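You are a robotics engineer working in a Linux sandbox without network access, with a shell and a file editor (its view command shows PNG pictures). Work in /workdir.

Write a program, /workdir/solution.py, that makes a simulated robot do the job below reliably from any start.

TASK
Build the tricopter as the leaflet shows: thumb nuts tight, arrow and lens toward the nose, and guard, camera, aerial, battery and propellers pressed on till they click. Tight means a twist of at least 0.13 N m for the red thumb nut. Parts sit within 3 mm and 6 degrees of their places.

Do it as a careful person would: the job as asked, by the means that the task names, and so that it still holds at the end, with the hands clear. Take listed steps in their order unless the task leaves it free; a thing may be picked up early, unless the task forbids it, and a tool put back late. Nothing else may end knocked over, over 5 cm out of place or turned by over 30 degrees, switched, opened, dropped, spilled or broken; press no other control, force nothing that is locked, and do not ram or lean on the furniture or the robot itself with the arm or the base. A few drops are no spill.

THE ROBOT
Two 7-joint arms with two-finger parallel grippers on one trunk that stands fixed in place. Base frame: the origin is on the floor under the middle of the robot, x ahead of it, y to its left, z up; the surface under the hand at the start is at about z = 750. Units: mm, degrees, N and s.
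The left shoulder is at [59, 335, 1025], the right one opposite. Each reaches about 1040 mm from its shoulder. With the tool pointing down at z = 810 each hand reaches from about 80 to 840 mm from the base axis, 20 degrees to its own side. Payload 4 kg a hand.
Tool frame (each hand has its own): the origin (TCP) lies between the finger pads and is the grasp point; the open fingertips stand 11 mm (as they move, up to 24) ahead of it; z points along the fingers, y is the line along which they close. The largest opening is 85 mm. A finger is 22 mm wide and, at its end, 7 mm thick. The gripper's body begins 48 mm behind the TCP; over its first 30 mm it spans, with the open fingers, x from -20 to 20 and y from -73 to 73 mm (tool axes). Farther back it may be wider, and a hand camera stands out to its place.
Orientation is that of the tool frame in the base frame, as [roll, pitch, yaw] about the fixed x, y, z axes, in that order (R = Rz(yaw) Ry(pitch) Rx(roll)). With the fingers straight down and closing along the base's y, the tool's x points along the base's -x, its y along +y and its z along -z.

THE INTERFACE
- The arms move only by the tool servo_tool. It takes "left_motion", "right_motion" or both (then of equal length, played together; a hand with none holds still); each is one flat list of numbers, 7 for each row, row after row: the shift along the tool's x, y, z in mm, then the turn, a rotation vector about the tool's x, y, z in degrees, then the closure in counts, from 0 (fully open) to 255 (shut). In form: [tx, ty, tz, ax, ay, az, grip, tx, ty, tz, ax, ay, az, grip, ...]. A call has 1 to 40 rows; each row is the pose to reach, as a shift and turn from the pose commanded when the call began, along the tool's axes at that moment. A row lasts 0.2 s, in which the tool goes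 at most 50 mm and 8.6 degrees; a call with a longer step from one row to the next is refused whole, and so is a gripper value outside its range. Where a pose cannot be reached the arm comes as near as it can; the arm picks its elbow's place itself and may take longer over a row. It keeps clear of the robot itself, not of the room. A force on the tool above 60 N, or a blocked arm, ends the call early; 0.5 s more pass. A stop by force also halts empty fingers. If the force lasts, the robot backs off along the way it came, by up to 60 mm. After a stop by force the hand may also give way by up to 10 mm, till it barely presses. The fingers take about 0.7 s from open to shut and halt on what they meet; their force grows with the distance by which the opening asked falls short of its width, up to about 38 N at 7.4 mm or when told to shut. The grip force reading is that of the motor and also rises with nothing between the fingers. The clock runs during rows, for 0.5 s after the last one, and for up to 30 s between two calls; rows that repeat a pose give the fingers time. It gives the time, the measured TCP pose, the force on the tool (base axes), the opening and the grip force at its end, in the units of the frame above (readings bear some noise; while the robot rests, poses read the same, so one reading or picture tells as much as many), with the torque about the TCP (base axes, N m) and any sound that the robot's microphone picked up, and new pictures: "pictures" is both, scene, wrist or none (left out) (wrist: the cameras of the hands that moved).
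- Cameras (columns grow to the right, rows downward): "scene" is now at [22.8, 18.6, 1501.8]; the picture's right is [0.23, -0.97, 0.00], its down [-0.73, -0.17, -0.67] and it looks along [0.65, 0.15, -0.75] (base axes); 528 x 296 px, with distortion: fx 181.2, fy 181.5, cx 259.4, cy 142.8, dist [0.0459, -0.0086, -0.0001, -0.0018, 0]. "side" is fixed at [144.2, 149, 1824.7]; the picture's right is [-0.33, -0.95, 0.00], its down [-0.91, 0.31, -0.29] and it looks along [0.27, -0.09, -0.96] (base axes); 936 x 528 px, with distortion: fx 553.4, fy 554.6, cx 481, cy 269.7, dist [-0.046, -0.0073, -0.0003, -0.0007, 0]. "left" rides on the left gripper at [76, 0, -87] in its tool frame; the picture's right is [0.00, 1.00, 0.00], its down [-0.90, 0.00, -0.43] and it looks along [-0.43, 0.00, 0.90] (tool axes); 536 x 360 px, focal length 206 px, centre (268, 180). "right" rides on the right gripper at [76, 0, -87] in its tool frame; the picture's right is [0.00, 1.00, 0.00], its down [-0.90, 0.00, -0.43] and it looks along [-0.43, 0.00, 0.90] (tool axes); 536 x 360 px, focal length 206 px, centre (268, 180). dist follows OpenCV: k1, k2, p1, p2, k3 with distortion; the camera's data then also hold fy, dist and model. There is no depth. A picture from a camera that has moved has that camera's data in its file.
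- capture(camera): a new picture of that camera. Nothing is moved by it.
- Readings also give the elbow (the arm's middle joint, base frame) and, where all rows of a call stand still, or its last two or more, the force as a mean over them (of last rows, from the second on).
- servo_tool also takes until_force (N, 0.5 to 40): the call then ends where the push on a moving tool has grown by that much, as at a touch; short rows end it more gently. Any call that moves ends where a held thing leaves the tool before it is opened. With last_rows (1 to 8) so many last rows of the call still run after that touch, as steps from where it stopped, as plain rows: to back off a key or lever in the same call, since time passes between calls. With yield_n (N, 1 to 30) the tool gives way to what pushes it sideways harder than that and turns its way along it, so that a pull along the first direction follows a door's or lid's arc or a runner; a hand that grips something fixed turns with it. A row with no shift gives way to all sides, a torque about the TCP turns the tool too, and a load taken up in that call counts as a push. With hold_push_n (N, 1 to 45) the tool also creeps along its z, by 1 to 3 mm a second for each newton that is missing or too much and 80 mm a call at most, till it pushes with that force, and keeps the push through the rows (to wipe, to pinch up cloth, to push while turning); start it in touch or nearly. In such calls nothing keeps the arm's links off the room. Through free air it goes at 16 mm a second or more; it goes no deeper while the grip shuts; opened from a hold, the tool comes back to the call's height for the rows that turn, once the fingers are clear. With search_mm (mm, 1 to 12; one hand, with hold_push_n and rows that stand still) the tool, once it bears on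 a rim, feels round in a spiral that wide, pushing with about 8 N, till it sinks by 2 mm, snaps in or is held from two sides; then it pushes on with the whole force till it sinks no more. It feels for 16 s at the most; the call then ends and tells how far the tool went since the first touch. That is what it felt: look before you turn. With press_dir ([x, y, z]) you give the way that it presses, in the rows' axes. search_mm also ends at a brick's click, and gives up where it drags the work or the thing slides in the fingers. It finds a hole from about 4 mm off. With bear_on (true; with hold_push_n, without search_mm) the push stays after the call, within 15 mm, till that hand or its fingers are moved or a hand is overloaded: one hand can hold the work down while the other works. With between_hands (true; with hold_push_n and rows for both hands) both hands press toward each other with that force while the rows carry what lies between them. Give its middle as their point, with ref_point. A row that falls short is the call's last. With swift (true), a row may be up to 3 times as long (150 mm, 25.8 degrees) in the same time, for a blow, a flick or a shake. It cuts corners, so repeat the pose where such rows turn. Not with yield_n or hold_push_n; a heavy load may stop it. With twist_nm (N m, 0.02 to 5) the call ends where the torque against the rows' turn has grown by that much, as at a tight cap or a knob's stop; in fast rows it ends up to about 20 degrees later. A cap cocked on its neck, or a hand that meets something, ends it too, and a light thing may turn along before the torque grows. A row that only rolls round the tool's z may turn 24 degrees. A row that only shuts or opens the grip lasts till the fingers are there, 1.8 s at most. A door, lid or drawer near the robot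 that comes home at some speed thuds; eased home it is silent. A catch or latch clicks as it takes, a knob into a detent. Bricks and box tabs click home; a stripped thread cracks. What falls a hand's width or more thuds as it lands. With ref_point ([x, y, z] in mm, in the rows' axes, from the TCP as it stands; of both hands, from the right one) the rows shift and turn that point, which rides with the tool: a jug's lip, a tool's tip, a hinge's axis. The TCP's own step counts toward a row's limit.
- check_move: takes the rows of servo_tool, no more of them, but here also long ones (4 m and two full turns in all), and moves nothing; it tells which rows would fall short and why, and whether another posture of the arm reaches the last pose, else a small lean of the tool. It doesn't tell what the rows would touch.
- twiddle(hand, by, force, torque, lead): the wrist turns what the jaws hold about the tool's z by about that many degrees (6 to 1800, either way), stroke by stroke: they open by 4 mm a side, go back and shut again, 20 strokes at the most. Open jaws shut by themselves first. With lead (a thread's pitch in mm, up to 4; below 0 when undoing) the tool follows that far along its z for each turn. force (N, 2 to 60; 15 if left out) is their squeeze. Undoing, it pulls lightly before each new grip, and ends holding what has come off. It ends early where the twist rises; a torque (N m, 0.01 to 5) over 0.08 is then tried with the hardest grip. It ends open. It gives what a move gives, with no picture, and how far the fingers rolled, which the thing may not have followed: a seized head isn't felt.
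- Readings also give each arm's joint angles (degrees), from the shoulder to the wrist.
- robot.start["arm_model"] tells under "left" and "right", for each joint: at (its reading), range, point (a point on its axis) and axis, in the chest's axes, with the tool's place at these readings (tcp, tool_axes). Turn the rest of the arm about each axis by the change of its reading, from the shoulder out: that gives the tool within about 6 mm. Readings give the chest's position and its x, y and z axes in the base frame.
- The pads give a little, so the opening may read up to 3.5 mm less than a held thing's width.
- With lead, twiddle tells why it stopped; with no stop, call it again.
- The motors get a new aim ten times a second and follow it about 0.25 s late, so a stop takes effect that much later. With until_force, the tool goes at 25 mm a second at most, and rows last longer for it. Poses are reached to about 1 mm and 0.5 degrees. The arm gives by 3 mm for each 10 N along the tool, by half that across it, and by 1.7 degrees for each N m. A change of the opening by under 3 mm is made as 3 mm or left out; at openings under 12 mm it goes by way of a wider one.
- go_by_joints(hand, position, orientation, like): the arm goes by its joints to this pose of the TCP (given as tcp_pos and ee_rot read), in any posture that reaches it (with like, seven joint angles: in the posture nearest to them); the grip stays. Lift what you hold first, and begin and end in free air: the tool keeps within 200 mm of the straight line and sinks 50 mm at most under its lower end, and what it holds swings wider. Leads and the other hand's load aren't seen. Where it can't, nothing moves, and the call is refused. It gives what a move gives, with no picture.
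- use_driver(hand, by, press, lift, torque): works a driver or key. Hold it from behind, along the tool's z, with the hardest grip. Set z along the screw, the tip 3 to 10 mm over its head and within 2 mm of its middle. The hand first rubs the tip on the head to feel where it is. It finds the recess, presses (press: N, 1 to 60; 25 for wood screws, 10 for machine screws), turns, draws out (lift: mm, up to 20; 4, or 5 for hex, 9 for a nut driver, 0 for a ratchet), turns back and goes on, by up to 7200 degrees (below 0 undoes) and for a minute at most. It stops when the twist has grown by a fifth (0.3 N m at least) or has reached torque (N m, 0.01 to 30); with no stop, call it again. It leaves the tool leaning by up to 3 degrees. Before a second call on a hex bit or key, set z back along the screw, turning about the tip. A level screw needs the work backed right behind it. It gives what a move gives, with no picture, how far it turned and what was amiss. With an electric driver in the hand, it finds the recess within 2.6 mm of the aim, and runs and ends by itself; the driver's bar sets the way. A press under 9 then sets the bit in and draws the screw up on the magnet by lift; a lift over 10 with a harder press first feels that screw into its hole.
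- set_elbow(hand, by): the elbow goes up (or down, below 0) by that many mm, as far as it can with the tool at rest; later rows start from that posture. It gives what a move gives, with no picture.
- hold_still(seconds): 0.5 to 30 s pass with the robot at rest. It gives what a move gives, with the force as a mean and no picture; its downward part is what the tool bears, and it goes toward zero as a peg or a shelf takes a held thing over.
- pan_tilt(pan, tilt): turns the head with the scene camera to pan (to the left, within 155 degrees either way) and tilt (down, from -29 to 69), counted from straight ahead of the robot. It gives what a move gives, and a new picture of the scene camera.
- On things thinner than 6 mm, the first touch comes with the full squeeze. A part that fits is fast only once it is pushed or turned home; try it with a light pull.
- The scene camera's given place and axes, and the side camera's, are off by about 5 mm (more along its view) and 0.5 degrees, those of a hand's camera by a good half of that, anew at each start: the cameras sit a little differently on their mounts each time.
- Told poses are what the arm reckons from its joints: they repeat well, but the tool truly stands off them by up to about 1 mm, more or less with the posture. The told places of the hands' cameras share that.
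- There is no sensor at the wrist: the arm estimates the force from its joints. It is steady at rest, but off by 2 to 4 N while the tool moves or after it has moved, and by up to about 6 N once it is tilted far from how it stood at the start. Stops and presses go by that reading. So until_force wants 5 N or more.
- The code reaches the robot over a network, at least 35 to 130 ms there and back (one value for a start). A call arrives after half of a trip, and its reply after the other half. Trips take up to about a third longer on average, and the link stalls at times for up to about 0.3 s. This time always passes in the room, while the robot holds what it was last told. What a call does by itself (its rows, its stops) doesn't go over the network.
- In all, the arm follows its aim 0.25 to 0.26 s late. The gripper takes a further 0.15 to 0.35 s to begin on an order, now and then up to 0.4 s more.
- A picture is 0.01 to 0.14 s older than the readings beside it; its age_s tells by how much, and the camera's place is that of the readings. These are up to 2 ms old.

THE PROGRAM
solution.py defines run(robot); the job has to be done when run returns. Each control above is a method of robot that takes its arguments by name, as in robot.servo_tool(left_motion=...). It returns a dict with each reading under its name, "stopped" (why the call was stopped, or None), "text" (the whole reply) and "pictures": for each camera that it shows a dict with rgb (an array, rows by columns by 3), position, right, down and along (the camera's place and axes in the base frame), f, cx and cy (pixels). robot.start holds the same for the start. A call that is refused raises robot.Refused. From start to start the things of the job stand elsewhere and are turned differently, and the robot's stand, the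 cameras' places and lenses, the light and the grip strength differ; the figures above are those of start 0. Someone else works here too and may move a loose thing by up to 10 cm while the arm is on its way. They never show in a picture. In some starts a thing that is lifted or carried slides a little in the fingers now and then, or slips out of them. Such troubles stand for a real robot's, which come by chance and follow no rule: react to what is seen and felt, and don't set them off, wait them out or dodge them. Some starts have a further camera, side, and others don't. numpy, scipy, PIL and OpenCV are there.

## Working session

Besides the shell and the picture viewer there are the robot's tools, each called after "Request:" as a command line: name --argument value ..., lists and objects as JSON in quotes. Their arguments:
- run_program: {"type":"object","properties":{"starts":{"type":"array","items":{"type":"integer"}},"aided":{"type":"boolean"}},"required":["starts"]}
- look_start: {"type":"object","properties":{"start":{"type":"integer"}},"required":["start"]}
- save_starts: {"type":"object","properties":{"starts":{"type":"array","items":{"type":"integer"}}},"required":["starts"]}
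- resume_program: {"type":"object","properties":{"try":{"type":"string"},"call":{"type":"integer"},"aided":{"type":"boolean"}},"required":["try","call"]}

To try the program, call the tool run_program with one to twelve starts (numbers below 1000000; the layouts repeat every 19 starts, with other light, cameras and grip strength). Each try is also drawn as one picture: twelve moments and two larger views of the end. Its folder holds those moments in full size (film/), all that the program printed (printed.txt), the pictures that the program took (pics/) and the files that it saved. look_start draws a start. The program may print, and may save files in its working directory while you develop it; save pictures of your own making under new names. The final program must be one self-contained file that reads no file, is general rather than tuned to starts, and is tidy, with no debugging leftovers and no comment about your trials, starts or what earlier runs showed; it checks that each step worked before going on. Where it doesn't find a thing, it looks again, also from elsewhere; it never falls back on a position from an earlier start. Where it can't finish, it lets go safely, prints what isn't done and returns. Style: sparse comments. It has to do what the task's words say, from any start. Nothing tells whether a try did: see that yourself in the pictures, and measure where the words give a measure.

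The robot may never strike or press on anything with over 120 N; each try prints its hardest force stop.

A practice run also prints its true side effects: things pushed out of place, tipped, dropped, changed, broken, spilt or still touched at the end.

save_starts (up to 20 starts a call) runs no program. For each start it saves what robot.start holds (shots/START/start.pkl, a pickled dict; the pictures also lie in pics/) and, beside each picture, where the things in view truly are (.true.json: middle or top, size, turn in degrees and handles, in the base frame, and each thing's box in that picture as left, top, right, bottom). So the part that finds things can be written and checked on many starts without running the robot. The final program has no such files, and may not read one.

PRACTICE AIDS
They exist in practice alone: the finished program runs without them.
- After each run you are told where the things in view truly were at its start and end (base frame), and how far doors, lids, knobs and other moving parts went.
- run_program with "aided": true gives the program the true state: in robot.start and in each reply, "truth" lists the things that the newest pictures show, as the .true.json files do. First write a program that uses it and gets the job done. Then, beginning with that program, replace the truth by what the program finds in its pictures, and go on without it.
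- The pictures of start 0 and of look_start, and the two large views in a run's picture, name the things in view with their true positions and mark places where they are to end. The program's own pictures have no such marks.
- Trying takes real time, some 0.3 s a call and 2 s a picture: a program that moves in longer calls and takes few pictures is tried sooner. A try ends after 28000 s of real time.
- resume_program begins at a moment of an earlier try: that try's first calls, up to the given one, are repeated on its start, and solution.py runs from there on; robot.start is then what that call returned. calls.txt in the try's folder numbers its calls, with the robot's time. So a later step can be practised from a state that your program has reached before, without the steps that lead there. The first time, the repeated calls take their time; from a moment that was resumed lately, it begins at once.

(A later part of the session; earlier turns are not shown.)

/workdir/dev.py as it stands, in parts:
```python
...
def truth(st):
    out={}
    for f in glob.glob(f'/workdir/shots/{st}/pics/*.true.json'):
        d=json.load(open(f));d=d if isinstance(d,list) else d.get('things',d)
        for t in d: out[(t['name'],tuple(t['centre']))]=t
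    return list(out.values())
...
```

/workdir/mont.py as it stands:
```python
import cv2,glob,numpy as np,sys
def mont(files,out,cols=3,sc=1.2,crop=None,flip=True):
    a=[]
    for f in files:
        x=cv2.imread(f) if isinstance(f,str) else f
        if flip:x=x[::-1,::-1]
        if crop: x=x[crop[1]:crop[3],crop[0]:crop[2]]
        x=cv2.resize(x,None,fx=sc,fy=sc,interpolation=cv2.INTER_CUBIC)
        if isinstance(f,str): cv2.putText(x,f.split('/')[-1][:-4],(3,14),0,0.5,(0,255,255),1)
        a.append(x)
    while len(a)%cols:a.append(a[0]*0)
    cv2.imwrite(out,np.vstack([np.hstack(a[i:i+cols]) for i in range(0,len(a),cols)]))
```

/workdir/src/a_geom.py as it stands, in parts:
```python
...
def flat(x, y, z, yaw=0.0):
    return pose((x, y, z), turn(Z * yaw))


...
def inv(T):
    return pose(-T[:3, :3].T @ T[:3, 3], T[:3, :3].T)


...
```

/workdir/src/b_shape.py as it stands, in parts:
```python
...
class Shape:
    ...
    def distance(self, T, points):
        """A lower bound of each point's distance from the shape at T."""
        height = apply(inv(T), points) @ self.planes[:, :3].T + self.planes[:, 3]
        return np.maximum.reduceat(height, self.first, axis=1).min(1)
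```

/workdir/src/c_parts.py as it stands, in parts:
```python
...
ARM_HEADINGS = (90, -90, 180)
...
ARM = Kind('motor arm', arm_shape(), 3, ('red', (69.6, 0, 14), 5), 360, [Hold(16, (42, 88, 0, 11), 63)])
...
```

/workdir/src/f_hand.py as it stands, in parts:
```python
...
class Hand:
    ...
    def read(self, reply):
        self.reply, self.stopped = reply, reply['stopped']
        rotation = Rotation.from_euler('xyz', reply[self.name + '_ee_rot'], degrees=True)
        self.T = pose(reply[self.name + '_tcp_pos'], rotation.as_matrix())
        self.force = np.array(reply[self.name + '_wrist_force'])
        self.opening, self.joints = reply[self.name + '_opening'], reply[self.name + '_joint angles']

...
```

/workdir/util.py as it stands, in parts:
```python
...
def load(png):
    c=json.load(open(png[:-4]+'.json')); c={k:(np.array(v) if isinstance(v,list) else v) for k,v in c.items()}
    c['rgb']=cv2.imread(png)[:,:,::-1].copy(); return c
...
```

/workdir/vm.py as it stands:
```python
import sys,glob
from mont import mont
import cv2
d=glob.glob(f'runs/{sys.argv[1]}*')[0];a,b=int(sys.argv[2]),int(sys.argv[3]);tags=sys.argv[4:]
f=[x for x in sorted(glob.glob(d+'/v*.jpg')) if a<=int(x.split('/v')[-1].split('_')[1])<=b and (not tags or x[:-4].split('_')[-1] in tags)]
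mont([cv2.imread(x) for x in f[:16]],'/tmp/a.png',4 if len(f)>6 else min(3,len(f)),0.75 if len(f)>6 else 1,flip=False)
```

```bash
cd /workdir && ls runs; cat runs/010_start2/log.txt | sed -n 1,200p | cut -c1-420
```

```text
002_start0
003_start0
004_start0
005_start0
005_start1
005_start2
005_start3
005_start4
005_start5
005_start6
005_start7
005_start8
005_start9
006_start10
006_start11
006_start12
006_start13
006_start14
006_start15
006_start16
006_start17
006_start18
007_start17
008_start17
009_start13
009_start17
009_start2
009_start7
010_start17
010_start2
010_start7
[8 26s] rough [-0.04 -2.06 -0.49  0.08  0.25  0.24]
[8 26s] rough [ 2.08 -0.38 -2.46  0.16 -0.49  0.04]
[12 48s] fine [ 1.93 -0.38 -2.6   0.15 -0.34  0.05] frame [550.84  80.29 750.09   0.01  -0.03  -0.02]
[12 48s]    0.68 [ 0.12 -0.02  0.12  0.01  0.    0.02]
[12 48s]    0.76 [-0.18 -0.03 -0.11  0.01  0.01 -0.06]
[12 48s]    0.89 [-0.    0.13 -0.02 -0.01  0.01  0.15]
[18 72s] fine [-0.19 -2.03 -0.52  0.1   0.38  0.25] frame [550.74  79.87 750.3    0.04  -0.03  -0.03]
[18 72s]    0.97 [ 0.04 -0.09  0.23 -0.    0.02  0.01]
[18 72s]    0.92 [0.01 0.04 0.35 0.01 0.02 0.02]
[18 72s]    0.75 [-0.07  0.04  0.14  0.    0.03 -0.05]
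[18 72s] CHECKPOINT 0 real 128
[18 72s] fetch motor arm left cost 1.6 tip [75.  0.  2.] at [611.65 175.93 750.39]
[19 106s] relocate motor arm [0.81] moved [-0.4   0.01 -0.03] -0.1 z 750.36
[21 110s]  down: err [-0.25 -0.37  0.32] f [-0.6 -1.5  1.6]
[22 111s]  shut: op 16.0 of 16 err [-0.35 -0.27  0.32] f [-0.6 -1.3  1.7] 39.9
[22 111s]  hold 0.89 1.0 186 [-0.15  0.24 -0.05  0.04 -0.09 -0.06] op 16.0
[23 115s]  hold 0.83 1.0 186 [-0.02  0.05  0.08 -0.01 -0.06 -0.  ] op 16.0
[23 115s]  frame 0.8 119 [ 0.2   0.19  0.21 -0.04  0.01 -0.02] [0.09 0.12 0.26 0.15]
[23 115s]  off [ 0.38 -0.   -0.04] [ 0.05  0.23 -0.06]
[25 121s]  insert tail motor arm err [-0.58  0.58 -0.32] [-0.7 -1.   3.6] None 
[27 125s]  seated 0.8 1.0 [ 0.03  0.49  1.1  -0.22 -0.68 -0.  ] [0.3  0.2  1.35]
[27 125s] CHECKPOINT 1 real 176
[27 125s] fetch motor arm right cost 1.6 tip [66.  0.  3.] at [349.93 217.16 749.98]
[29 135s] relocate motor arm [0.71] moved [ 0.58  0.15 -0.19] 0.1 z 749.79
[31 139s]  down: err [-0.28  0.25 -0.43] f [-0.9 -0.6  0.6]
[32 140s]  shut: op 16.0 of 16 err [-0.28  0.25 -0.23] f [-0.9 -0.6  0.6] 39.9
[32 140s]  hold 0.78 1.0 173 [-0.27  0.17 -0.1   0.01 -0.15 -0.12] op 16.0
[33 145s]  hold 0.81 0.79 173 [-0.04  0.06  0.05 -0.01 -0.4   0.15] op 16.0
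[33 145s]  frame 0.85 291 [ 0.09  0.62 -0.05  0.08  0.02 -0.03] [0.14 0.08 0.23 0.09]
[33 145s]  off [ 0.94  0.66 -0.87] [0.1 0.1 0.1]
[34 146s]  hold 0.8 0.78 173 [-0.04  0.04  0.02  0.01 -0.03  0.05] op 16.0
[34 146s]  frame 0.84 291 [ 0.15  0.13 -0.1   0.08 -0.01 -0.06] [0.13 0.08 0.22 0.09]
[34 146s]  off [-0.05  0.77  0.26] [0.11 0.08 0.1 ]
[36 152s]  insert right motor arm err [-0.05 -0.14  0.29] [-1.2 -0.5  3. ] None 
[38 156s]  seated 0.69 0.33 [ 0.26  0.06  0.79  0.29 -0.01 -0.14] [0.24 0.52 1.61]
[38 156s] CHECKPOINT 2 real 214
[38 156s] fetch motor arm left cost 2.0 tip [66.  0.  3.] at [466.65 376.27 750.  ]
[41 169s] relocate motor arm [0.52, 0.52, 0.44] moved [ 0.93 -0.24  0.04] -0.1 z 750.05
[43 174s]  down: err [ 1.17 -0.02  0.62] f [ 0.4 -0.4  0.6]
[44 176s]  shut: op 16.0 of 16 err [ 1.17 -0.12  0.72] f [ 0.2 -0.6  0.8] 40.0
[44 176s]  hold 0.84 0.51 174 [-0.28  0.37 -0.09  0.08 -0.15 -0.58] op 16.0
[46 184s]  hold 0.81 1.0 175 [ 0.23  0.28 -0.13  0.06 -0.12  0.02] op 16.0
[46 184s]  frame 0.96 267 [-0.03  0.13  0.26  0.01 -0.05 -0.  ] [0.11 0.08 0.21 0.06]
[46 184s]  off [ 0.5  -0.03 -0.93] [-0.3  -0.18 -0.3 ]
[47 185s]  hold 0.82 1.0 175 [-0.02  0.12 -0.04  0.01  0.07  0.07] op 16.0
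[47 185s]  frame 0.97 268 [-0.13 -0.06 -0.02  0.02 -0.06 -0.03] [0.11 0.08 0.22 0.06]
[47 185s]  off [-0.34 -0.14  0.17] [0.27 0.34 0.26]
[49 191s]  insert left motor arm err [ 0.34 -0.1  -0.12] [-1.  -1.1  4.5] None 
[51 195s]  seated 0.71 1.0 [ 0.56 -0.22  0.54 -0.44  0.19  0.02] [0.2  0.45 1.47]
[51 195s] CHECKPOINT 3 real 254
[51 195s] CHECKPOINT 3 real 254
[51 195s] fetch clamp plate left cost 1.2 tip [0. 0. 5.] at [607.37 354.47 749.45]
[52 199s] relocate clamp plate [0.88, 0.89, 0.64] moved [-0.17  0.06  0.1 ] -0.1 z 749.56
[54 204s]  down: err [-0.31  0.16  0.09] f [ 0.4 -0.9  0. ]
[55 206s]  shut: op 34.8 of 35.2 err [-0.21  0.16  0.39] f [ 0.3 -1.4  0.3] 40.0
[55 206s]  hold 0.9 1.0 352 [ 0.02  0.2   0.01 -0.02 -0.03  0.08] op 34.8
[56 213s]  hold 0.81 1.0 352 [ 0.09  0.06 -0.14 -0.1  -0.06 -0.03] op 34.8
[56 213s]  frame 0.94 180 [ 0.33 -0.19 -0.23  0.02 -0.05  0.04] [0.13 0.12 0.35 0.1 ]
[56 213s]  off [ 0.44 -0.36 -0.67] [0.07 0.15 0.19]
[58 218s]  insert clamp plate err [ 0.24 -0.39 -0.01] [-0.7 -1.7  3.7] None 
[60 222s]  seated 0.9 1.0 [ 0.47 -0.2   0.13  0.01  0.16  0.07] [0.22 0.08 0.4 ]
[60 222s] CHECKPOINT 4 real 281
[60 222s] CHECKPOINT 4 real 281
[60 222s] fetch thumb nut left cost 1.6 tip [ 0.  0. 10.] at [681.11 258.63 749.82]
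[61 226s] relocate thumb nut [0.94] moved [-0.02  0.49 -0.14] 1.0 z 749.68
[63 230s]  down: err [ 0.   -0.22 -0.52] f [-0.5 -2.   0.4]
[64 231s]  shut: op 22.8 of 22.5 err [ 0.   -0.22 -0.62] f [-1.  -2.   0.2] 40.3
[64 231s]  hold 0.88 1.0 83 [-0.38  0.08  0.05  0.02  0.04  0.  ] op 22.8
[65 236s]  hold 0.95 0.99 85 [ 0.19  0.11  0.56  0.06  2.83 -0.  ] op 22.8
[65 236s]  frame 0.9 318 [ 0.61  0.29 -0.15  0.03  0.04  0.14] [0.12 0.21 0.26 0.13]
[65 236s]  off [ 1.7  -1.2   0.65] [2.24 0.27 0.28]
[66 238s]  hold 0.93 1.0 85 [ 0.14  0.06  0.33  0.03  1.51 -0.  ] op 22.8
[66 238s]  frame 0.87 332 [0.21 0.05 0.08 0.03 0.01 0.07] [0.11 0.21 0.26 0.12]
[66 238s]  off [ 0.18 -1.14  0.4 ] [1.57 0.02 0.35]
[69 243s]  insert right thumb nut err [-0.61 -0.34  4.25] [-1.5 -0.6  1.3] stopped in row 8 (left hand): the force on the tool changed by as much as was asked; the commanded pose now lies on the row's line, as far along as the tool got 
[70 304s]  twiddle err [-0.81  0.56  2.85] [-0.2 -0.9  1.1] None 33.6 fingers rolled: 850.0 | strokes: 6
[71 376s]  twiddle err [-1.41  0.86  0.75] [-0.6 -0.5  0. ] None 34.4 fingers rolled: 900.0 | strokes: 6
[72 427s]  twiddle err [-1.41  1.06  0.25] [-1.2 -0.8 -0.8] the twist at the wrist rose to the torque asked for 34.4 fingers rolled: 425.0 | strokes: 5
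[74 431s]  seated 0.79 1.0 [-0.91 -0.32  1.08  1.31 -0.59 -0.03] [0.43 0.64 1.25]
[74 431s] CHECKPOINT 5 real 617
[74 431s] fetch thumb nut left cost 1.6 tip [ 0.  0. 10.] at [693.75 355.82 749.92]
[75 435s] relocate thumb nut [0.93] moved [-0.04  0.47 -0.17] 1.0 z 749.75
[77 439s]  down: err [0.19 0.31 0.92] f [-0.7 -1.   1. ]
[78 440s]  shut: op 22.8 of 22.5 err [0.19 0.31 0.82] f [-0.8 -1.2  1.2] 39.6
[78 440s]  hold 0.89 1.0 83 [-0.33 -0.16  0.05 -0.03  0.03 -0.  ] op 22.8
[79 445s]  hold 0.84 1.0 84 [-0.17 -0.08  0.24 -0.05  1.06  0.  ] op 22.8
[79 445s]  frame 0.88 731 [-1.11 -0.26  0.25 -0.11  0.11 -0.29] [0.06 0.07 0.18 0.06]
[79 445s]  off [ 0.6  -1.58 -0.78] [ 1.03 -0.47 -0.24]
[80 447s]  hold 0.87 1.0 86 [-0.19 -0.06  0.35 -0.02  0.67  0.  ] op 22.8
[80 447s]  frame 0.86 724 [-0.12 -0.28 -0.08 -0.04  0.14 -0.05] [0.06 0.07 0.18 0.06]
[80 447s]  off [-0.15 -0.82  1.08] [0.82 0.45 0.24]
[83 452s]  insert left thumb nut err [-0.02  0.54  4.37] [-1.5 -2.3  1.3] stopped in row 9 (left hand): the force on the tool changed by as much as was asked; the commanded pose now lies on the row's line, as far along as the tool got 
[84 514s]  twiddle err [-0.22  1.34  2.87] [-0.2 -1.9  0.6] None 34.4 fingers rolled: 850.0 | strokes: 6
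[85 586s]  twiddle err [0.58 1.64 1.57] [-0.7 -1.3 -0.7] None 34.4 fingers rolled: 900.0 | strokes: 6
[86 626s]  twiddle err [0.28 1.84 4.47] [-0.9 -1.8 -0.3] the grip shut on nothing 0.0 fingers rolled: 192.0 | strokes: 3
[88 630s]  seated 0.81 1.0 [ 0.49 -0.01  0.75  0.45  0.23 -0.09] [0.47 0.65 1.32]
[88 630s] CHECKPOINT 6 real 1015
[88 630s] fetch thumb nut left cost 3.2 tip [ 0.  0. 10.] at [417.63 318.14 749.91]
[89 634s] relocate thumb nut [0.91] moved [ 0.13  0.22 -0.09] 1.8 z 749.82
[91 637s]  down: err [-0.83  0.66  0.05] f [-1.  -2.   0.2]
[92 638s]  shut: op 22.4 of 22.5 err [-0.73  0.66  0.15] f [-1.  -2.   0.2] 39.8
[92 638s]  hold 0.85 1.0 80 [-0.19 -0.26  0.01 -0.05  0.01  0.  ] op 22.4
[93 643s]  hold 0.85 1.0 82 [ 0.01 -0.2   0.16 -0.1   1.16  0.  ] op 22.4
[93 643s]  frame 0.86 400 [ 0.39  0.15 -0.06 -0.03  0.05 -0.13] [0.08 0.1  0.23 0.1 ]
[93 643s]  off [-0.53 -0.45 -0.63] [ 0.89  0.9  -0.37]
[94 645s]  hold 0.86 1.0 80 [-0.15 -0.21  0.28 -0.13  1.13  0.  ] op 22.4
[94 645s]  frame 0.87 401 [ 0.11  0.24  0.02 -0.02  0.03 -0.  ] [0.08 0.1  0.23 0.09]
[94 645s]  off [ 0.95 -0.71  0.37] [0.52 0.91 0.03]
[97 650s]  insert tail thumb nut err [-0.57 -0.45  4.72] [-1.6 -2.   0.7] stopped in row 9 (left hand): the force on the tool changed by as much as was asked; the commanded pose now lies on the row's line, as far along as the tool got 
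[98 713s]  twiddle err [-0.97 -0.95  3.12] [-1.4 -1.1  0.2] None 34.4 fingers rolled: 920.0 | strokes: 6
[99 799s]  twiddle err [-0.37 -1.55  6.12] [-0.3 -0.5 -0.3] the grip shut on nothing 0.0 fingers rolled: 733.0 | strokes: 6
[101 802s]  seated 0.87 1.0 [-0.22 -0.14  0.86  0.64  0.62 -0.01] [0.35 0.67 1.21]
[101 802s] CHECKPOINT 7 real 1375
[101 802s] CHECKPOINT 7 real 1375
[101 802s] fetch sleeve left cost 0.9 tip [0. 0. 2.] at [456.38   7.93 749.99]
[102 807s] relocate sleeve [0.76] moved [ 0.28 -0.4  -0.03] 0.6 z 749.96
[104 811s]  down: err [ 0.22 -0.02  0.04] f [-0.6 -1.7  1.3]
[105 813s]  shut: op 11.6 of 12 err [ 0.22 -0.02  0.24] f [-0.7 -1.6  1.2] 15.4
[105 813s]  hold 0.9 1.0 38 [-0.41 -0.04 -0.01 -0.01 -0.01 -0.  ] op 11.6
[106 818s]  hold 0.91 1.0 38 [-0.2  -0.06  0.04 -0.04 -0.53 -0.  ] op 11.6
[106 818s]  frame 0.93 157 [-0.13 -0.31 -0.2   0.04  0.01  0.43] [0.24 0.24 0.31 0.18]
[106 818s]  off [-0.14 -0.07 -0.58] [-0.04 -0.33  0.15]
[108 825s]  insert sleeve 4 err [-0.08  0.06 -0.03] [-2.6 -1.2  4. ] None 
[110 829s]  seated 0.84 1.0 [ 0.01 -0.2   0.53 -0.2   0.31  0.03] [0.73 0.48 1.76]
[110 829s] CHECKPOINT 8 real 1409
[110 829s] fetch sleeve left cost 0.9 tip [0. 0. 2.] at [602.25 267.33 750.2 ]
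[111 833s] relocate sleeve [0.96] moved [ 0.15  0.29 -0.06] -0.3 z 750.14
[113 837s]  down: err [-0.11  0.11 -0.44] f [-1.  -1.1  0.1]
[114 838s]  shut: op 11.6 of 12 err [-0.01  0.11 -0.24] f [-0.7 -1.1  0.3] 12.1
[114 838s]  hold 0.88 1.0 38 [ 0.19  0.04  0.01  0.01 -0.    0.  ] op 11.6
[115 842s]  hold 0.96 0.99 38 [-0.17 -0.07  0.17 -0.04 -0.21 -0.  ] op 11.6
[115 842s]  frame 0.91 245 [-0.03 -0.04  0.08 -0.02 -0.03  0.08] [0.2  0.15 0.26 0.13]
[115 842s]  off [ 0.24  0.47 -0.14] [-0.14 -0.32 -0.13]
[117 849s]  insert sleeve 3 err [-0.2   0.19  0.46] [ 0.2 -1.5  3.4] None 
[119 852s]  seated 0.84 1.0 [-0.01 -0.13  0.84  0.15  0.06  0.01] [0.73 0.49 1.73]
[119 852s] CHECKPOINT 9 real 1445
[119 852s] fetch sleeve right cost 1.6 tip [-3.  0.  2.] at [ 718.55 -194.6   749.98]
[121 862s] relocate sleeve [0.9] moved [ 0.2  -0.86 -0.02] -0.3 z 749.96
[123 866s]  down: err [-0.94 -0.1   0.34] f [-1.4  0.8  0.7]
[124 867s]  shut: op 11.6 of 12 err [-0.94 -0.1   0.44] f [-1.2  0.7  0.5] 12.7
[124 867s]  hold 0.84 1.0 36 [-0.25  0.01  0.01 -0.    0.   -0.  ] op 11.6
[125 872s]  hold 0.73 1.0 36 [-0.   -0.01  0.05 -0.    0.08 -0.  ] op 11.6
[125 872s]  frame 0.88 274 [-0.16 -0.46  0.11 -0.02  0.01  0.3 ] [0.16 0.14 0.3  0.12]
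[125 872s]  off [-0.76 -0.79  2.  ] [0.18 0.11 0.45]
[126 874s]  hold 0.82 1.0 36 [ 0.24 -0.01  0.12  0.    0.43 -0.  ] op 11.6
[126 874s]  frame 0.85 276 [ 0.09 -0.32  0.05 -0.02  0.01  0.09] [0.16 0.16 0.31 0.13]
[126 874s]  off [0.21 0.21 0.01] [0.18 0.43 0.06]
[128 878s]  insert sleeve 2 err [ 0.2  -0.4  21.05] [-0.5  0.3  1.3] stopped in row 9 (right hand): the force on the tool changed by as much as was asked; the commanded pose now lies on the row's line, as far along as the tool got 
[129 893s]  search err [ 1.7   0.6  -1.45] [-1.6 -0.1  0.8] stopped in row 8 (right hand): it sank and bears again, or is held from two sides; the commanded pose is now the measured one the right tool went since the first touch: [1.5, 0.6, -1.9]
[131 896s]  seated 0.85 1.0 [ 0.33  0.35 -0.67 -0.17  0.37 -0.01] [0.85 0.41 1.74]
[131 896s] CHECKPOINT 10 real 1550
[131 896s] fetch sleeve right cost 2.0 tip [-3.  0.  2.] at [ 710.93 -123.41  749.94]
[132 901s] relocate sleeve [0.73] moved [ 0.31 -1.05  0.03] 0.0 z 749.97
[134 905s]  down: err [ 0.35 -0.33 -0.17] f [-1.1 -0.1  1.3]
[135 906s]  shut: op 12.0 of 12 err [ 0.35 -0.33 -0.07] f [-1.2  0.   1.4] 13.1
[135 906s]  hold 0.88 1.0 41 [-0.96 -0.04 -0.02 -0.01  0.01  0.  ] op 12.0
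[136 912s]  hold 0.85 1.0 40 [ 0.01 -0.03  0.17 -0.02  0.95  0.  ] op 12.0
[136 912s]  frame 0.78 272 [ 0.21  0.42  0.18  0.01  0.03 -0.17] [0.18 0.2  0.33 0.16]
[136 912s]  off [1.15 0.39 1.39] [-0.23  1.05 -0.09]
[137 914s]  hold 0.88 1.0 41 [ 0.11 -0.02  0.15 -0.02  1.58  0.  ] op 12.0
[137 914s]  frame 0.8 270 [ 0.32  0.    0.05  0.01  0.03 -0.02] [0.19 0.2  0.33 0.15]
[137 914s]  off [ 0.03 -0.1   0.21] [-0.2   1.11 -0.08]
[140 920s]  insert sleeve 1 err [-0.08 -0.38 20.9 ] [-2.1 -1.2  1.2] stopped in row 9 (right hand): the force on the tool changed by as much as was asked; the commanded pose now lies on the row's line, as far along as the tool got 
[141 924s]  search err [-0.78 -1.48 -0.5 ] [-0.5  0.3  2.1] stopped in row 8 (right hand): it sank and bears again, or is held from two sides; the commanded pose is now the measured one the right tool went since the first touch: [-0.9, -1.5, -21.3]
[143 927s]  seated 0.81 1.0 [ 0.15 -0.85  1.13 -0.43  0.18  0.02] [0.81 0.35 1.65]
[143 927s] CHECKPOINT 11 real 1612
[143 927s] CHECKPOINT 11 real 1612
[143 927s] fetch board right cost 2.2 tip [3. 0. 0.] at [651.05 -84.34 760.02]
[144 931s] relocate board [0.85] moved [ 0.54 -0.47  0.13] 0.2 z 760.15
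[146 934s]  down: err [-0.88  0.28 -0.22] f [-1.2  0.8  0.8]
[147 936s]  shut: op 42.0 of 42 err [-0.78  0.38  0.28] f [-1.4  0.5  1. ] 39.3
[147 936s]  hold 0.83 1.0 222 [-0.32 -0.01 -0.03 -0.01  0.03  0.08] op 42.0
[148 940s]  hold 0.84 1.0 223 [ 0.03  0.03 -0.01 -0.07  1.29  0.1 ] op 42.0
[148 940s]  frame 0.75 236 [ 0.21 -0.68  0.03 -0.    0.03 -0.11] [0.2  0.15 0.29 0.15]
[148 940s]  off [-0.1  -1.21  0.05] [-0.3   1.06  0.26]
[149 942s]  hold 0.86 0.99 222 [ 0.07  0.01 -0.12 -0.04  0.32  0.04] op 42.0
[149 942s]  frame 0.77 251 [-0.02 -0.25 -0.09 -0.    0.    0.07] [0.2  0.15 0.29 0.15]
[149 942s]  off [0.02 0.24 0.54] [ 0.28  0.29 -0.18]
[151 947s]  insert board err [ 0.2  -0.34  1.33] [-2.5 -0.6  5. ] None 
[153 951s]  seated 0.87 0.97 [ 0.34 -0.08  2.34 -0.34  0.45  0.48] [0.27 0.12 0.8 ]
[153 951s] CHECKPOINT 12 real 1655
[153 951s] CHECKPOINT 12 real 1655
[153 951s] fetch guard right cost 3.1 tip [0.  0.  6.5] at [ 648.68 -206.21  749.88]
[154 955s] relocate guard [0.77] moved [ 1.27 -1.22 -0.24] 0.2 z 749.64
[156 959s]  down: err [ 0.17 -0.21 -0.42] f [-0.2  1.   0.9]
[157 960s]  shut: op 44.8 of 45.1 err [ 0.27 -0.21 -0.12] f [-0.2  1.   1.1] 39.7
[157 960s]  hold 0.71 1.0 133 [-0.17  0.05  0.08  0.    0.08  0.01] op 44.8
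[158 966s]  hold 0.76 1.0 133 [-0.06 -0.01  0.15 -0.04  0.21 -0.01] op 44.8
[158 966s]  frame 0.71 193 [-0.43  0.    0.09  0.01  0.03 -0.03] [0.27 0.18 0.34 0.14]
[158 966s]  off [-1.34 -0.1   0.18] [-0.05  0.08  0.19]
[159 967s]  hold 0.77 1.0 133 [-0.01  0.02  0.18 -0.04  0.16  0.01] op 44.8
[159 967s]  frame 0.7 197 [-0.31 -0.02 -0.04  0.    0.02 -0.02] [0.25 0.19 0.33 0.14]
[159 967s]  off [ 0.    0.16 -0.19] [-0.02  0.22  0.18]
[161 972s]  insert guard err [-0.2   0.27  2.07] [-0.8 -0.8  4.8] None 
[162 981s]  search err [0.7  0.97 0.87] [-1.5 -1.5  0.2] stopped in row 8 (right hand): it sank and bears again, or is held from two sides; the commanded pose is now the measured one the right tool went since the first touch: [0.6, 0.6, -1.1] | heard: snap
[164 984s]  seated 0.57 1.0 [ 0.72 -0.53  0.95  0.62  0.3  -0.57] [0.71 0.53 1.06]
[164 984s] CHECKPOINT 13 real 1748
[164 984s] CHECKPOINT 13 real 1748
[164 984s] fetch aerial left cost 4.6 tip [-3.  0. 22.] at [632.9  -30.04 756.5 ]
[166 996s] relocate aerial [0.8] moved [ 0.36 -0.24 -0.16] -0.4 z 756.34
```

```bash
cd /workdir && grep -n -A22 '^== [0-9]* twiddle' runs/010_start2/replies.txt | grep -v -e elbow -e chest -e 'head pan' | cut -c1-300 | head -150
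```

```text
1598:== 70 twiddle {'hand': 'left', 'by': 1440, 'force': 15, 'torque': 0.2, 'lead': 0.8} 
1599-t: 303.9
1600-left_tcp_pos: [551.1, 41.5, 802.4]
1601-left_ee_rot: [178.2, -2.2, 140.8]
1602-left_wrist_force: [-0.2, -0.9, 1.1]
1603-left_mean force: [-0.09, -0.96, 1.13]
1604-left_wrist_torque: [0.14, -0.05, 0.08]
1605-left_opening: 33.6
1606-left_gripper_force: 0.0
1607-left_joint angles: [9.8, 59.3, -46.2, 74.0, 44.4, 67.1, 158.9]
1609-right_tcp_pos: [422.2, -400.4, 951.8]
1610-right_ee_rot: [-179.8, -0.2, 120.3]
1611-right_wrist_force: [-1.2, -0.2, 0.3]
1612-right_mean force: [-1.26, -0.25, 0.38]
1613-right_wrist_torque: [-0.04, -0.2, 0.07]
1614-right_opening: 20.8
1615-right_gripper_force: 0.1
1616-right_joint angles: [-48.3, 21.7, -49.2, 107.1, 18.7, 60.0, 111.8]
--
1623:== 71 twiddle {'hand': 'left', 'by': 1440, 'force': 15, 'torque': 0.2, 'lead': 0.8} 
1624-t: 376.3
1625-left_tcp_pos: [550.5, 41.8, 800.3]
1626-left_ee_rot: [178.2, -1.5, 140.3]
1627-left_wrist_force: [-0.6, -0.5, 0.0]
1628-left_mean force: [-0.68, -0.56, -0.17]
1629-left_wrist_torque: [0.22, -0.06, 0.09]
1630-left_opening: 34.4
1631-left_gripper_force: 0.0
1632-left_joint angles: [9.5, 58.9, -45.8, 75.2, 44.6, 65.5, 158.9]
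1634-right_tcp_pos: [422.2, -400.4, 951.8]
1635-right_ee_rot: [-179.8, -0.2, 120.3]
1636-right_wrist_force: [-0.4, -0.6, 0.1]
1637-right_mean force: [-0.54, -0.65, 0.12]
1638-right_wrist_torque: [0.06, -0.03, 0.22]
1639-right_opening: 20.8
1640-right_gripper_force: 0.0
1641-right_joint angles: [-48.3, 21.7, -49.1, 107.1, 18.7, 60.0, 111.8]
--
1648:== 72 twiddle {'hand': 'left', 'by': 1440, 'force': 15, 'torque': 0.2, 'lead': 0.8} 
1649-t: 427.4
1650-left_tcp_pos: [550.5, 42.0, 799.8]
1651-left_ee_rot: [-178.7, 2.3, -65.2]
1652-left_wrist_force: [-1.2, -0.8, -0.8]
1653-left_mean force: [-1.02, -0.84, -0.76]
1654-left_wrist_torque: [0.22, -0.24, 0.13]
1655-left_opening: 34.4
1656-left_gripper_force: 0.1
1657-left_joint angles: [26.2, 50.6, -10.2, 76.1, 12.3, 55.6, 25.3]
1659-right_tcp_pos: [422.2, -400.4, 951.8]
1660-right_ee_rot: [-179.8, -0.2, 120.3]
1661-right_wrist_force: [-0.6, -0.1, 0.3]
1662-right_mean force: [-0.83, -0.03, 0.37]
1663-right_wrist_torque: [-0.13, -0.01, 0.17]
1664-right_opening: 20.8
1665-right_gripper_force: 0.1
1666-right_joint angles: [-48.2, 21.7, -49.1, 107.1, 18.7, 60.0, 111.9]
--
1929:== 84 twiddle {'hand': 'left', 'by': 1440, 'force': 15, 'torque': 0.2, 'lead': 0.8} 
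1930-t: 513.9
1931-left_tcp_pos: [550.6, 116.4, 803.8]
1932-left_ee_rot: [179.1, -0.3, 139.8]
1933-left_wrist_force: [-0.2, -1.9, 0.6]
1934-left_mean force: [0.03, -1.96, 0.55]
1935-left_wrist_torque: [0.21, -0.12, 0.06]
1936-left_opening: 34.4
1937-left_gripper_force: 0.0
1938-left_joint angles: [-2.0, 56.3, -49.6, 84.7, 47.3, 61.5, 161.6]
1940-right_tcp_pos: [422.2, -400.4, 951.8]
1941-right_ee_rot: [-179.8, -0.2, 120.3]
1942-right_wrist_force: [-1.0, 0.9, 0.9]
1943-right_mean force: [-0.9, 0.85, 0.87]
1944-right_wrist_torque: [-0.25, -0.08, 0.1]
1945-right_opening: 20.8
1946-right_gripper_force: 0.1
1947-right_joint angles: [-48.2, 21.6, -49.1, 107.1, 18.7, 60.0, 111.9]
--
1954:== 85 twiddle {'hand': 'left', 'by': 1440, 'force': 15, 'torque': 0.2, 'lead': 0.8} 
1955-t: 586.0
1956-left_tcp_pos: [551.4, 116.7, 802.5]
1957-left_ee_rot: [179.5, 0.3, 139.4]
1958-left_wrist_force: [-0.7, -1.3, -0.7]
1959-left_mean force: [-0.95, -1.17, -0.67]
1960-left_wrist_torque: [0.25, -0.18, 0.03]
1961-left_opening: 34.4
1962-left_gripper_force: 0.0
1963-left_joint angles: [-2.8, 56.5, -50.2, 85.2, 47.8, 60.8, 161.8]
1965-right_tcp_pos: [422.2, -400.4, 951.8]
1966-right_ee_rot: [-179.8, -0.2, 120.3]
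1967-right_wrist_force: [-1.4, 1.0, 1.1]
1968-right_mean force: [-1.36, 1.06, 1.17]
1969-right_wrist_torque: [-0.17, -0.08, 0.15]
1970-right_opening: 20.8
1971-right_gripper_force: 0.0
1972-right_joint angles: [-48.2, 21.6, -49.0, 107.1, 18.7, 60.0, 111.9]
--
1979:== 86 twiddle {'hand': 'left', 'by': 1440, 'force': 15, 'torque': 0.2, 'lead': 0.8} 
1980-t: 626.2
1981-left_tcp_pos: [551.1, 116.9, 805.4]
1982-left_ee_rot: [-179.5, -0.2, -54.7]
1983-left_wrist_force: [-0.9, -1.8, -0.3]
1984-left_mean force: [-0.99, -1.73, -0.31]
1985-left_wrist_torque: [0.52, -0.18, 0.05]
1986-left_opening: 0.0
1987-left_gripper_force: 32.4
1988-left_joint angles: [17.4, 45.6, -10.4, 86.2, 10.3, 48.7, 23.2]
1990-right_tcp_pos: [422.2, -400.4, 951.8]
1991-right_ee_rot: [-179.8, -0.2, 120.3]
1992-right_wrist_force: [-0.8, 0.2, 1.4]
1993-right_mean force: [-0.84, 0.41, 1.36]
1994-right_wrist_torque: [-0.09, -0.06, 0.09]
1995-right_opening: 20.8
1996-right_gripper_force: 0.1
1997-right_joint angles: [-48.2, 21.6, -49.0, 107.1, 18.7, 60.0, 111.9]
--
2260:== 98 twiddle {'hand': 'left', 'by': 1440, 'force': 15, 'torque': 0.2, 'lead': 0.8} 
2261-t: 712.9
2262-left_tcp_pos: [513.8, 78.9, 803.2]
2263-left_ee_rot: [179.2, -2.7, 129.4]
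2264-left_wrist_force: [-1.4, -1.1, 0.2]
2265-left_mean force: [-1.44, -1.09, 0.21]
2266-left_wrist_torque: [0.39, -0.31, -0.01]
2267-left_opening: 34.4
2268-left_gripper_force: 0.1
2269-left_joint angles: [2.8, 57.0, -51.8, 85.8, 48.6, 64.3, 164.7]
2271-right_tcp_pos: [422.2, -400.4, 951.8]
2272-right_ee_rot: [-179.8, -0.2, 120.3]
2273-right_wrist_force: [-0.4, 0.3, 1.6]
2274-right_mean force: [-0.28, 0.29, 1.48]
2275-right_wrist_torque: [-0.14, -0.02, 0.16]
2276-right_opening: 20.8
2277-right_gripper_force: 0.0
2278-right_joint angles: [-48.1, 21.6, -49.0, 107.1, 18.6, 60.0, 111.9]
--
2285:== 99 twiddle {'hand': 'left', 'by': 1440, 'force': 15, 'torque': 0.2, 'lead': 0.8} 
2286-t: 798.7
2287-left_tcp_pos: [514.4, 78.3, 806.2]
2288-left_ee_rot: [179.0, 2.5, -86.3]
2289-left_wrist_force: [-0.3, -0.5, -0.3]
2290-left_mean force: [-0.42, -0.58, -0.37]
2291-left_wrist_torque: [0.3, -0.12, 0.07]
2292-left_opening: 0.0
2293-left_gripper_force: 32.2
2294-left_joint angles: [19.5, 46.4, -17.6, 86.3, 17.9, 52.4, 42.7]
2296-right_tcp_pos: [422.2, -400.4, 951.8]
2297-right_ee_rot: [-179.8, -0.2, 120.3]
2298-right_wrist_force: [0.2, 0.4, 0.4]
2299-right_mean force: [0.33, 0.51, 0.4]
2300-right_wrist_torque: [-0.16, 0.01, 0.21]
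2301-right_opening: 20.8
2302-right_gripper_force: 0.1
```

```bash
cd /workdir && python - <<'E'
exec(open('dev.py').read())
for t in truth(7): print({k:v for k,v in t.items() if k not in('box',)})
s=pickle.load(open('shots/7/start.pkl','rb'))
print(s['arm_model']['left'])
E
cat runs/010_start7/log.txt | cut -c1-300 | sed -n 10,80p; tail -12 runs/010_start2/log.txt | cut -c1-300; cat runs/010_start2/printed.txt | tail -30
```

```text
{'name': 'motor arm', 'centre': [379.0, 227.0, 768.0], 'size': [108.0, 29.0, 37.0], 'yaw': 98.0, 'tilt': 0, 'foot_top_z': [750.0, 787.0]}
{'name': 'motor arm', 'centre': [427.0, 368.0, 768.0], 'size': [108.0, 29.0, 37.0], 'yaw': -76.0, 'tilt': 0, 'foot_top_z': [750.0, 787.0]}
{'name': 'motor arm', 'centre': [566.0, 222.0, 768.0], 'size': [108.0, 29.0, 37.0], 'yaw': 107.0, 'tilt': 0, 'foot_top_z': [750.0, 787.0]}
{'name': 'clamp plate', 'centre': [694.0, 227.0, 756.0], 'size': [92.0, 76.0, 12.0], 'yaw': 73.0, 'tilt': 0, 'foot_top_z': [750.0, 762.0]}
{'name': 'damper sleeve', 'centre': [564.0, -138.0, 756.0], 'size': [12.0, 12.0, 12.0], 'yaw': 58.0, 'tilt': 0, 'foot_top_z': [750.0, 762.0]}
{'name': 'damper sleeve', 'centre': [754.0, -84.0, 756.0], 'size': [12.0, 12.0, 12.0], 'yaw': -162.0, 'tilt': 0, 'foot_top_z': [750.0, 762.0]}
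{'name': 'damper sleeve', 'centre': [762.0, 312.0, 756.0], 'size': [12.0, 12.0, 12.0], 'yaw': 10.0, 'tilt': 0, 'foot_top_z': [750.0, 762.0]}
{'name': 'damper sleeve', 'centre': [694.0, -122.0, 756.0], 'size': [12.0, 12.0, 12.0], 'yaw': 85.0, 'tilt': 0, 'foot_top_z': [750.0, 762.0]}
{'name': 'flight board', 'centre': [568.0, -48.0, 764.0], 'size': [42.0, 42.0, 8.0], 'yaw': -111.0, 'tilt': 0, 'foot_top_z': [760.0, 768.0]}
{'name': 'red thumb nut', 'centre': [585.0, 365.0, 757.0], 'size': [23.0, 23.0, 15.0], 'yaw': -139.0, 'tilt': 0, 'foot_top_z': [750.0, 765.0]}
{'name': 'red thumb nut', 'centre': [467.0, 233.0, 757.0], 'size': [23.0, 23.0, 15.0], 'yaw': 115.0, 'tilt': 0, 'foot_top_z': [750.0, 765.0]}
{'name': 'red thumb nut', 'centre': [656.0, 385.0, 757.0], 'size': [23.0, 23.0, 15.0], 'yaw': -107.0, 'tilt': 0, 'foot_top_z': [750.0, 765.0]}
{'name': 'board guard', 'centre': [643.0, -46.0, 760.0], 'size': [45.0, 45.0, 20.0], 'yaw': -16.0, 'tilt': 0, 'foot_top_z': [750.0, 770.0]}
{'name': 'small camera', 'centre': [476.0, -41.0, 760.0], 'size': [19.0, 28.0, 20.0], 'yaw': 23.0, 'tilt': 0, 'foot_top_z': [750.0, 770.0]}
{'name': 'flight battery', 'centre': [513.0, -207.0, 759.0], 'size': [28.0, 48.0, 19.0], 'yaw': -110.0, 'tilt': 0, 'foot_top_z': [750.0, 769.0]}
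{'name': 'stub aerial', 'centre': [442.0, 49.0, 756.0], 'size': [13.0, 13.0, 37.0], 'yaw': -84.0, 'tilt': 90, 'foot_top_z': [750.0, 763.0]}
{'at': [-8.91, 25.97, -36.49, 84.5, 15.63, 74.67, 151.07], 'range': [[-175.0, 175.0], [-126.0, 126.0], [-175.0, 175.0], [2.0, 145.0], [-175.0, 175.0], [-117.0, 117.0], [-175.0, 175.0]], 'point': [[60.0, 330.0, -128.4], [59.2, 335.3, 0.0], [149.2, 355.9, 189.1], [237.7, 364.6, 379.9], [411.0, 261.7, 326.5], [500.3, 212.1, 298.5], [500.2, 211.8, 131.0]], 'axis': [[0.0, 0.0, -1.0], [-0.1549, 0.9879, 0.0], [0.4327, 0.0678, 0.899], [0.4036, 0.8771, -0.2604], [0.844, -0.4668, -0.2643], [0.4839, 0.8752, -0.0005], [-0.0001, -0.0005, -1.0]], 'slides': [False, False, False, False, False, False, False], 'tcp': [500.2, 211.8, -11.0], 'tool_axes': [[-1.0, 0.0001, 0.0001], [0.0001, 1.0, -0.0005], [-0.0001, -0.0005, -1.0]]}
[18 72s]    0.66 [-0.02 -0.1   0.13  0.    0.01  0.02]
[18 72s] CHECKPOINT 0 real 128
[18 72s] fetch motor arm left cost 1.5 tip [66.  0.  3.] at [584.17 159.55 749.66]
[19 108s] relocate motor arm [0.71] moved [ 0.28 -0.15  0.01] -0.1 z 749.67
[21 112s]  down: err [-0.14  0.24  0.3 ] f [ 0.2 -1.7  0.2]
[22 113s]  shut: op 16.0 of 16 err [ 0.06 -0.86  0.4 ] f [-1.   0.4 -0.6] 37.8
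[22 113s]  hold 0.75 1.0 175 [-0.6   0.41 -0.05  0.04 -0.07  0.07] op 16.0
[23 116s]  hold 0.66 1.0 175 [ 0.09  0.14  0.08  0.06  0.29 -0.02] op 16.0
[23 116s]  frame 0.91 294 [ 0.19 -0.21 -0.03 -0.   -0.01  0.03] [0.11 0.09 0.2  0.08]
[23 116s]  off [ 0.44 -0.91  0.16] [ 0.06  0.04 -0.43]
[24 118s]  hold 0.71 1.0 175 [-0.04  0.13  0.05 -0.02 -0.67  0.15] op 16.0
[24 118s]  frame 0.94 308 [-0.08 -0.21  0.13  0.04  0.01  0.03] [0.12 0.09 0.2  0.08]
[24 118s]  off [ 0.13  0.34 -0.2 ] [-0.39  0.03  0.21]
[26 124s]  insert left motor arm err [ 0.22  0.27 -0.31] [-0.3 -1.4  2.1] None 
[28 127s]  seated 0.69 1.0 [-0.51  0.5   0.9  -1.77 -0.35 -0.42] [0.27 0.64 1.65]
[28 127s] CHECKPOINT 1 real 185
[28 127s] fetch board left cost 1.3 tip [0. 0. 3.] at [567.85 -48.59 760.05]
[29 132s] relocate board [0.9] moved [-0.35 -0.5   0.1 ] 0.4 z 760.15
[31 136s]  down: err [-0.38  0.59 -0.08] f [-1.1  0.  -1. ]
[32 138s]  shut: op 41.9 of 42 err [-0.38  0.49  0.22] f [-1.2 -0.1 -1. ] 38.0
[32 138s]  hold 0.8 0.98 224 [ 0.22 -0.3   0.05 -0.02  0.09  0.09] op 41.9
[33 141s]  hold 0.79 0.99 223 [-0.1  -0.13  0.1   0.03  0.82  0.06] op 41.9
[34 144s]  set down [0.53 0.19 0.13 0.  ] None [-0.5  0.  -0.9]
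[36 147s] relocate board [0.82] moved [-0.12 -0.23  0.19] -0.5 z 750.19
[36 147s] CHECKPOINT 1 real 207
[36 147s] fetch motor arm right cost 1.9 tip [66.  0.  3.] at [385.79 161.91 749.8 ]
[38 157s] relocate motor arm [0.52, 0.52, 0.21] moved [ 1.88 -0.47  0.11] -0.5 z 749.91
[40 162s]  down: err [ 0.31 -0.19  0.33] f [ 0.1 -0.1  1.8]
[41 164s]  shut: op 16.0 of 16 err [ 0.31 -0.19  0.33] f [0.6 0.  1.7] 37.7
[41 164s]  hold 0.7 0.69 270 [-0.3   0.03 -0.22 -0.01 -0.1   0.17] op 16.0
[43 172s]  hold 0.79 0.97 269 [ 0.36  0.03 -0.26  0.05  0.16  0.05] op 16.0
[43 172s]  frame 0.96 73 [-0.38  0.18 -0.15 -0.02  0.04 -0.02] [0.39 0.49 0.39 0.33]
[43 172s]  off [0.07 0.97 0.45] [ 0.24 -0.23  0.23]
[44 174s]  hold 0.78 0.97 269 [ 0.1  -0.02 -0.13  0.02  0.02  0.03] op 16.0
[44 174s]  frame 0.94 85 [ 0.24 -0.13  0.09  0.03 -0.02  0.12] [0.33 0.44 0.37 0.28]
[44 174s]  off [0.56 0.24 0.03] [ 0.13  0.26 -0.15]
[46 178s]  insert right motor arm err [0.6  0.62 9.35] [-0.9 -0.2  1.6] stopped in row 14 (right hand): the force on the tool changed by as much as was asked; the commanded pose now lies on the row's line, as far along as the tool got 
[47 196s]  search err [0.8  0.22 4.75] [-3.2 -0.9  8.4] None the right tool went since the first touch: [0.2, -0.9, -4.0]
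[49 200s]  seated 0.79 0.97 [ 0.37 -0.79  0.03 -4.73 -1.82  0.22] [0.23 0.37 0.57]
[49 200s] CHECKPOINT 2 real 274
[49 200s] fetch aerial right cost 4.3 tip [ 3.  0. 22.] at [440.04  67.53 756.54]
[50 205s] relocate aerial [0.74] moved [-0.1  -0.86  0.03] 178.1 z 756.57
[52 209s]  down: err [0.37 0.86 0.62] f [-0.9 -1.4  1.9]
[53 210s]  shut: op 12.8 of 13.2 err [0.37 0.86 0.62] f [-0.9 -1.5  1.9] 38.1
[53 210s]  hold 0.45 1.0 39 [-0.26 -0.1  -0.   -0.05  0.01 -0.13] op 12.8
[55 220s]  hold 0.59 1.0 39 [-0.3  -0.11 -0.08 -0.11  0.41 -0.11] op 12.8
[56 222s]  set down [ 0.84 -0.77  0.76  0.  ] None [ 0. -2.  4.]
[58 226s] relocate aerial [0.51, 0.52] moved [ 0.24 -1.38 -0.02] 0.0 z 749.98
[58 226s] CHECKPOINT 2 real 299
[58 226s] fetch motor arm left cost 3.1 tip [63.  0.  5.] at [409.1  430.67 749.74]
[61 239s] relocate motor arm [0.37, 0.36] moved [ 1.62 -0.52  0.1 ] -0.0 z 749.84
[61 239s] Traceback (most recent call last):
  File "solution.py", line 1663, in run
    try: _run(_Robot(robot))
         ~~~~^^^^^^^^^^^^^^^
  File "solution.py", line 1594, in run
    job.build()
    ~~~~~~~~~^^
  File "solution.py", line 1588, in build
    self.advance(seats)
    ~~~~~~~~~~~~^^^^^^^
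  File "solution.py", line 1443, in advance
    if self.fetch(part, move):
       ~~~~~~~~~~^^^^^^^^^^^^
  File "solution.py", line 1478, in fetch
    self.relocate(part, hand.view())
    ~~~~~~~~~~~~~^^^^^^^^^^^^^^^^^^^
  File "solution.py", line 1468, in relocate
    raise Lost(f'the {kind.name} is not where it was')
<run_path>.Lost: the motor arm is not where it was

    self.advance(seats)
    ~~~~~~~~~~~~^^^^^^^
  File "solution.py", line 1440, in advance
    return self.shift(part, aside)
           ~~~~~~~~~~^^^^^^^^^^^^^
  File "solution.py", line 1521, in shift
    self.relocate(part, hand.view())
    ~~~~~~~~~~~~~^^^^^^^^^^^^^^^^^^^
  File "solution.py", line 1468, in relocate
    raise Lost(f'the {kind.name} is not where it was')
<run_path>.Lost: the aerial is not where it was

n
    try: _run(_Robot(robot))
         ~~~~^^^^^^^^^^^^^^^
  File "solution.py", line 1594, in run
    job.build()
    ~~~~~~~~~^^
  File "solution.py", line 1588, in build
    self.advance(seats)
    ~~~~~~~~~~~~^^^^^^^
  File "solution.py", line 1440, in advance
    return self.shift(part, aside)
           ~~~~~~~~~~^^^^^^^^^^^^^
  File "solution.py", line 1521, in shift
    self.relocate(part, hand.view())
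    ~~~~~~~~~~~~~^^^^^^^^^^^^^^^^^^^
  File "solution.py", line 1468, in relocate
    raise Lost(f'the {kind.name} is not where it was')
<run_path>.Lost: the aerial is not where it was
```

```bash
cd /workdir && ls runs/010_start7 runs/010_start7/film | head -120; cat runs/010_start17/log.txt | cut -c1-300 | tail -22
```

```text
runs/010_start7:
calls.txt
film
film.png
log.txt
pics
printed.txt
replies.txt
solution.py
state_127.4_0_0.pkl
state_146.9_0_0.pkl
state_199.8_0_0.pkl
state_225.7_0_0.pkl
state_72.4_0_0.pkl
v001_19_pick.jpg
v001_19_pick.pkl
v002_22_hold.jpg
v002_22_hold.pkl
v003_23_hold.jpg
v003_23_hold.pkl
v004_23_frame.jpg
v004_23_frame.pkl
v005_24_hold.jpg
v005_24_hold.pkl
v006_24_frame.jpg
v006_24_frame.pkl
v007_28_seated.jpg
v007_28_seated.pkl
v008_29_pick.jpg
v008_29_pick.pkl
v009_32_hold.jpg
v009_32_hold.pkl
v010_33_hold.jpg
v010_33_hold.pkl
v011_36_pick.jpg
v011_36_pick.pkl
v012_38_pick.jpg
v012_38_pick.pkl
v013_41_hold.jpg
v013_41_hold.pkl
v014_43_hold.jpg
v014_43_hold.pkl
v015_43_frame.jpg
v015_43_frame.pkl
v016_44_hold.jpg
v016_44_hold.pkl
v017_44_frame.jpg
v017_44_frame.pkl
v018_49_seated.jpg
v018_49_seated.pkl
v019_50_pick.jpg
v019_50_pick.pkl
v020_53_hold.jpg
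v020_53_hold.pkl
v021_55_hold.jpg
v021_55_hold.pkl
v022_58_pick.jpg
v022_58_pick.pkl
v023_61_pick.jpg
v023_61_pick.pkl

runs/010_start7/film:
00_0s.png
01_13s.png
02_26s.png
03_44s.png
04_59s.png
05_108s.png
06_132s.png
07_152s.png
08_170s.png
09_196s.png
10_220s.png
11_239s.png
[18 72s] fetch motor arm right cost 1.5 tip [66.  0.  3.] at [419.79 169.26 749.62]
[21 115s] relocate motor arm [0.0, 0.0] moved [ 0.06  0.24 -0.  ] -0.4 z 749.62
[21 115s] Traceback (most recent call last):
  File "solution.py", line 1663, in run
    try: _run(_Robot(robot))
         ~~~~^^^^^^^^^^^^^^^
  File "solution.py", line 1594, in run
    job.build()
    ~~~~~~~~~^^
  File "solution.py", line 1588, in build
    self.advance(seats)
    ~~~~~~~~~~~~^^^^^^^
  File "solution.py", line 1443, in advance
    if self.fetch(part, move):
       ~~~~~~~~~~^^^^^^^^^^^^
  File "solution.py", line 1478, in fetch
    self.relocate(part, hand.view())
    ~~~~~~~~~~~~~^^^^^^^^^^^^^^^^^^^
  File "solution.py", line 1468, in relocate
    raise Lost(f'the {kind.name} is not where it was')
<run_path>.Lost: the motor arm is not where it was
```

```bash
cd /workdir && python - <<'E'
exec(open('dev.py').read())
import collections
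c=collections.Counter()
for st in range(19):
    for t in truth(st): c[t['name']]+=1
print(c)
res=pickle.load(open('found.pkl','rb'))
for st in range(19):
    M,F,L=pickle.load(open('/workdir/sv.pkl','rb'))[st]
    B=res[st,'board'][0][0]; p=(inv(F)@B)[:3,3]
    d=[ (ARM.shape.distance(flat(0,0,0,y),np.array([[p[0],p[1],5]]))[0]).round(1) for y in ARM_HEADINGS]
    print(st,p.round(1),d)
E
python vm.py 010_start7 28 50
```

```text
Counter({'damper sleeve': 76, 'motor arm': 57, 'red thumb nut': 57, 'clamp plate': 19, 'flight board': 19, 'board guard': 19, 'small camera': 19, 'flight battery': 19, 'stub aerial': 19})
0 [ 138.7 -225.5   10.2] [np.float64(236.3), np.float64(130.7), np.float64(217.5)]
1 [  20.7 -242.9   10.4] [np.float64(253.7), np.float64(124.3), np.float64(234.9)]
2 [ 100.6 -165.2    9.9] [np.float64(176.0), np.float64(92.6), np.float64(157.2)]
3 [ 128.7 -151.5   10.1] [np.float64(162.3), np.float64(120.7), np.float64(143.5)]
4 [ 193.2 -175.8   10. ] [np.float64(186.6), np.float64(185.2), np.float64(204.0)]
5 [  60.3 -160.7    9.9] [np.float64(171.5), np.float64(55.5), np.float64(152.7)]
6 [ 121.8 -139.3   10.1] [np.float64(150.1), np.float64(112.4), np.float64(132.6)]
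7 [  17.5 -128.9   10.2] [np.float64(139.7), np.float64(15.1), np.float64(120.9)]
8 [ 167.3 -198.9   10.4] [np.float64(209.7), np.float64(159.3), np.float64(190.9)]
9 [ 143.2 -185.1    9.9] [np.float64(195.9), np.float64(135.2), np.float64(177.1)]
10 [ 121.1 -142.6   10.4] [np.float64(153.4), np.float64(112.6), np.float64(134.6)]
11 [ 212.4 -185.9    9.7] [np.float64(204.4), np.float64(204.4), np.float64(223.2)]
12 [  20.6 -211.6   10.5] [np.float64(222.4), np.float64(94.1), np.float64(203.6)]
13 [ 190.4 -130.7   10. ] [np.float64(182.4), np.float64(176.5), np.float64(201.2)]
14 [ 120.3 -145.8    9.6] [np.float64(156.6), np.float64(112.3), np.float64(137.8)]
15 [ 148.4 -242.4    9.8] [np.float64(253.2), np.float64(140.4), np.float64(234.4)]
16 [  83.9 -237.1   10.3] [np.float64(247.9), np.float64(131.9), np.float64(229.1)]
17 [ 175.2 -211.3    9.1] [np.float64(222.1), np.float64(167.2), np.float64(203.3)]
18 [ 128.8 -206.2    9.8] [np.float64(217.0), np.float64(120.8), np.float64(198.2)]
```

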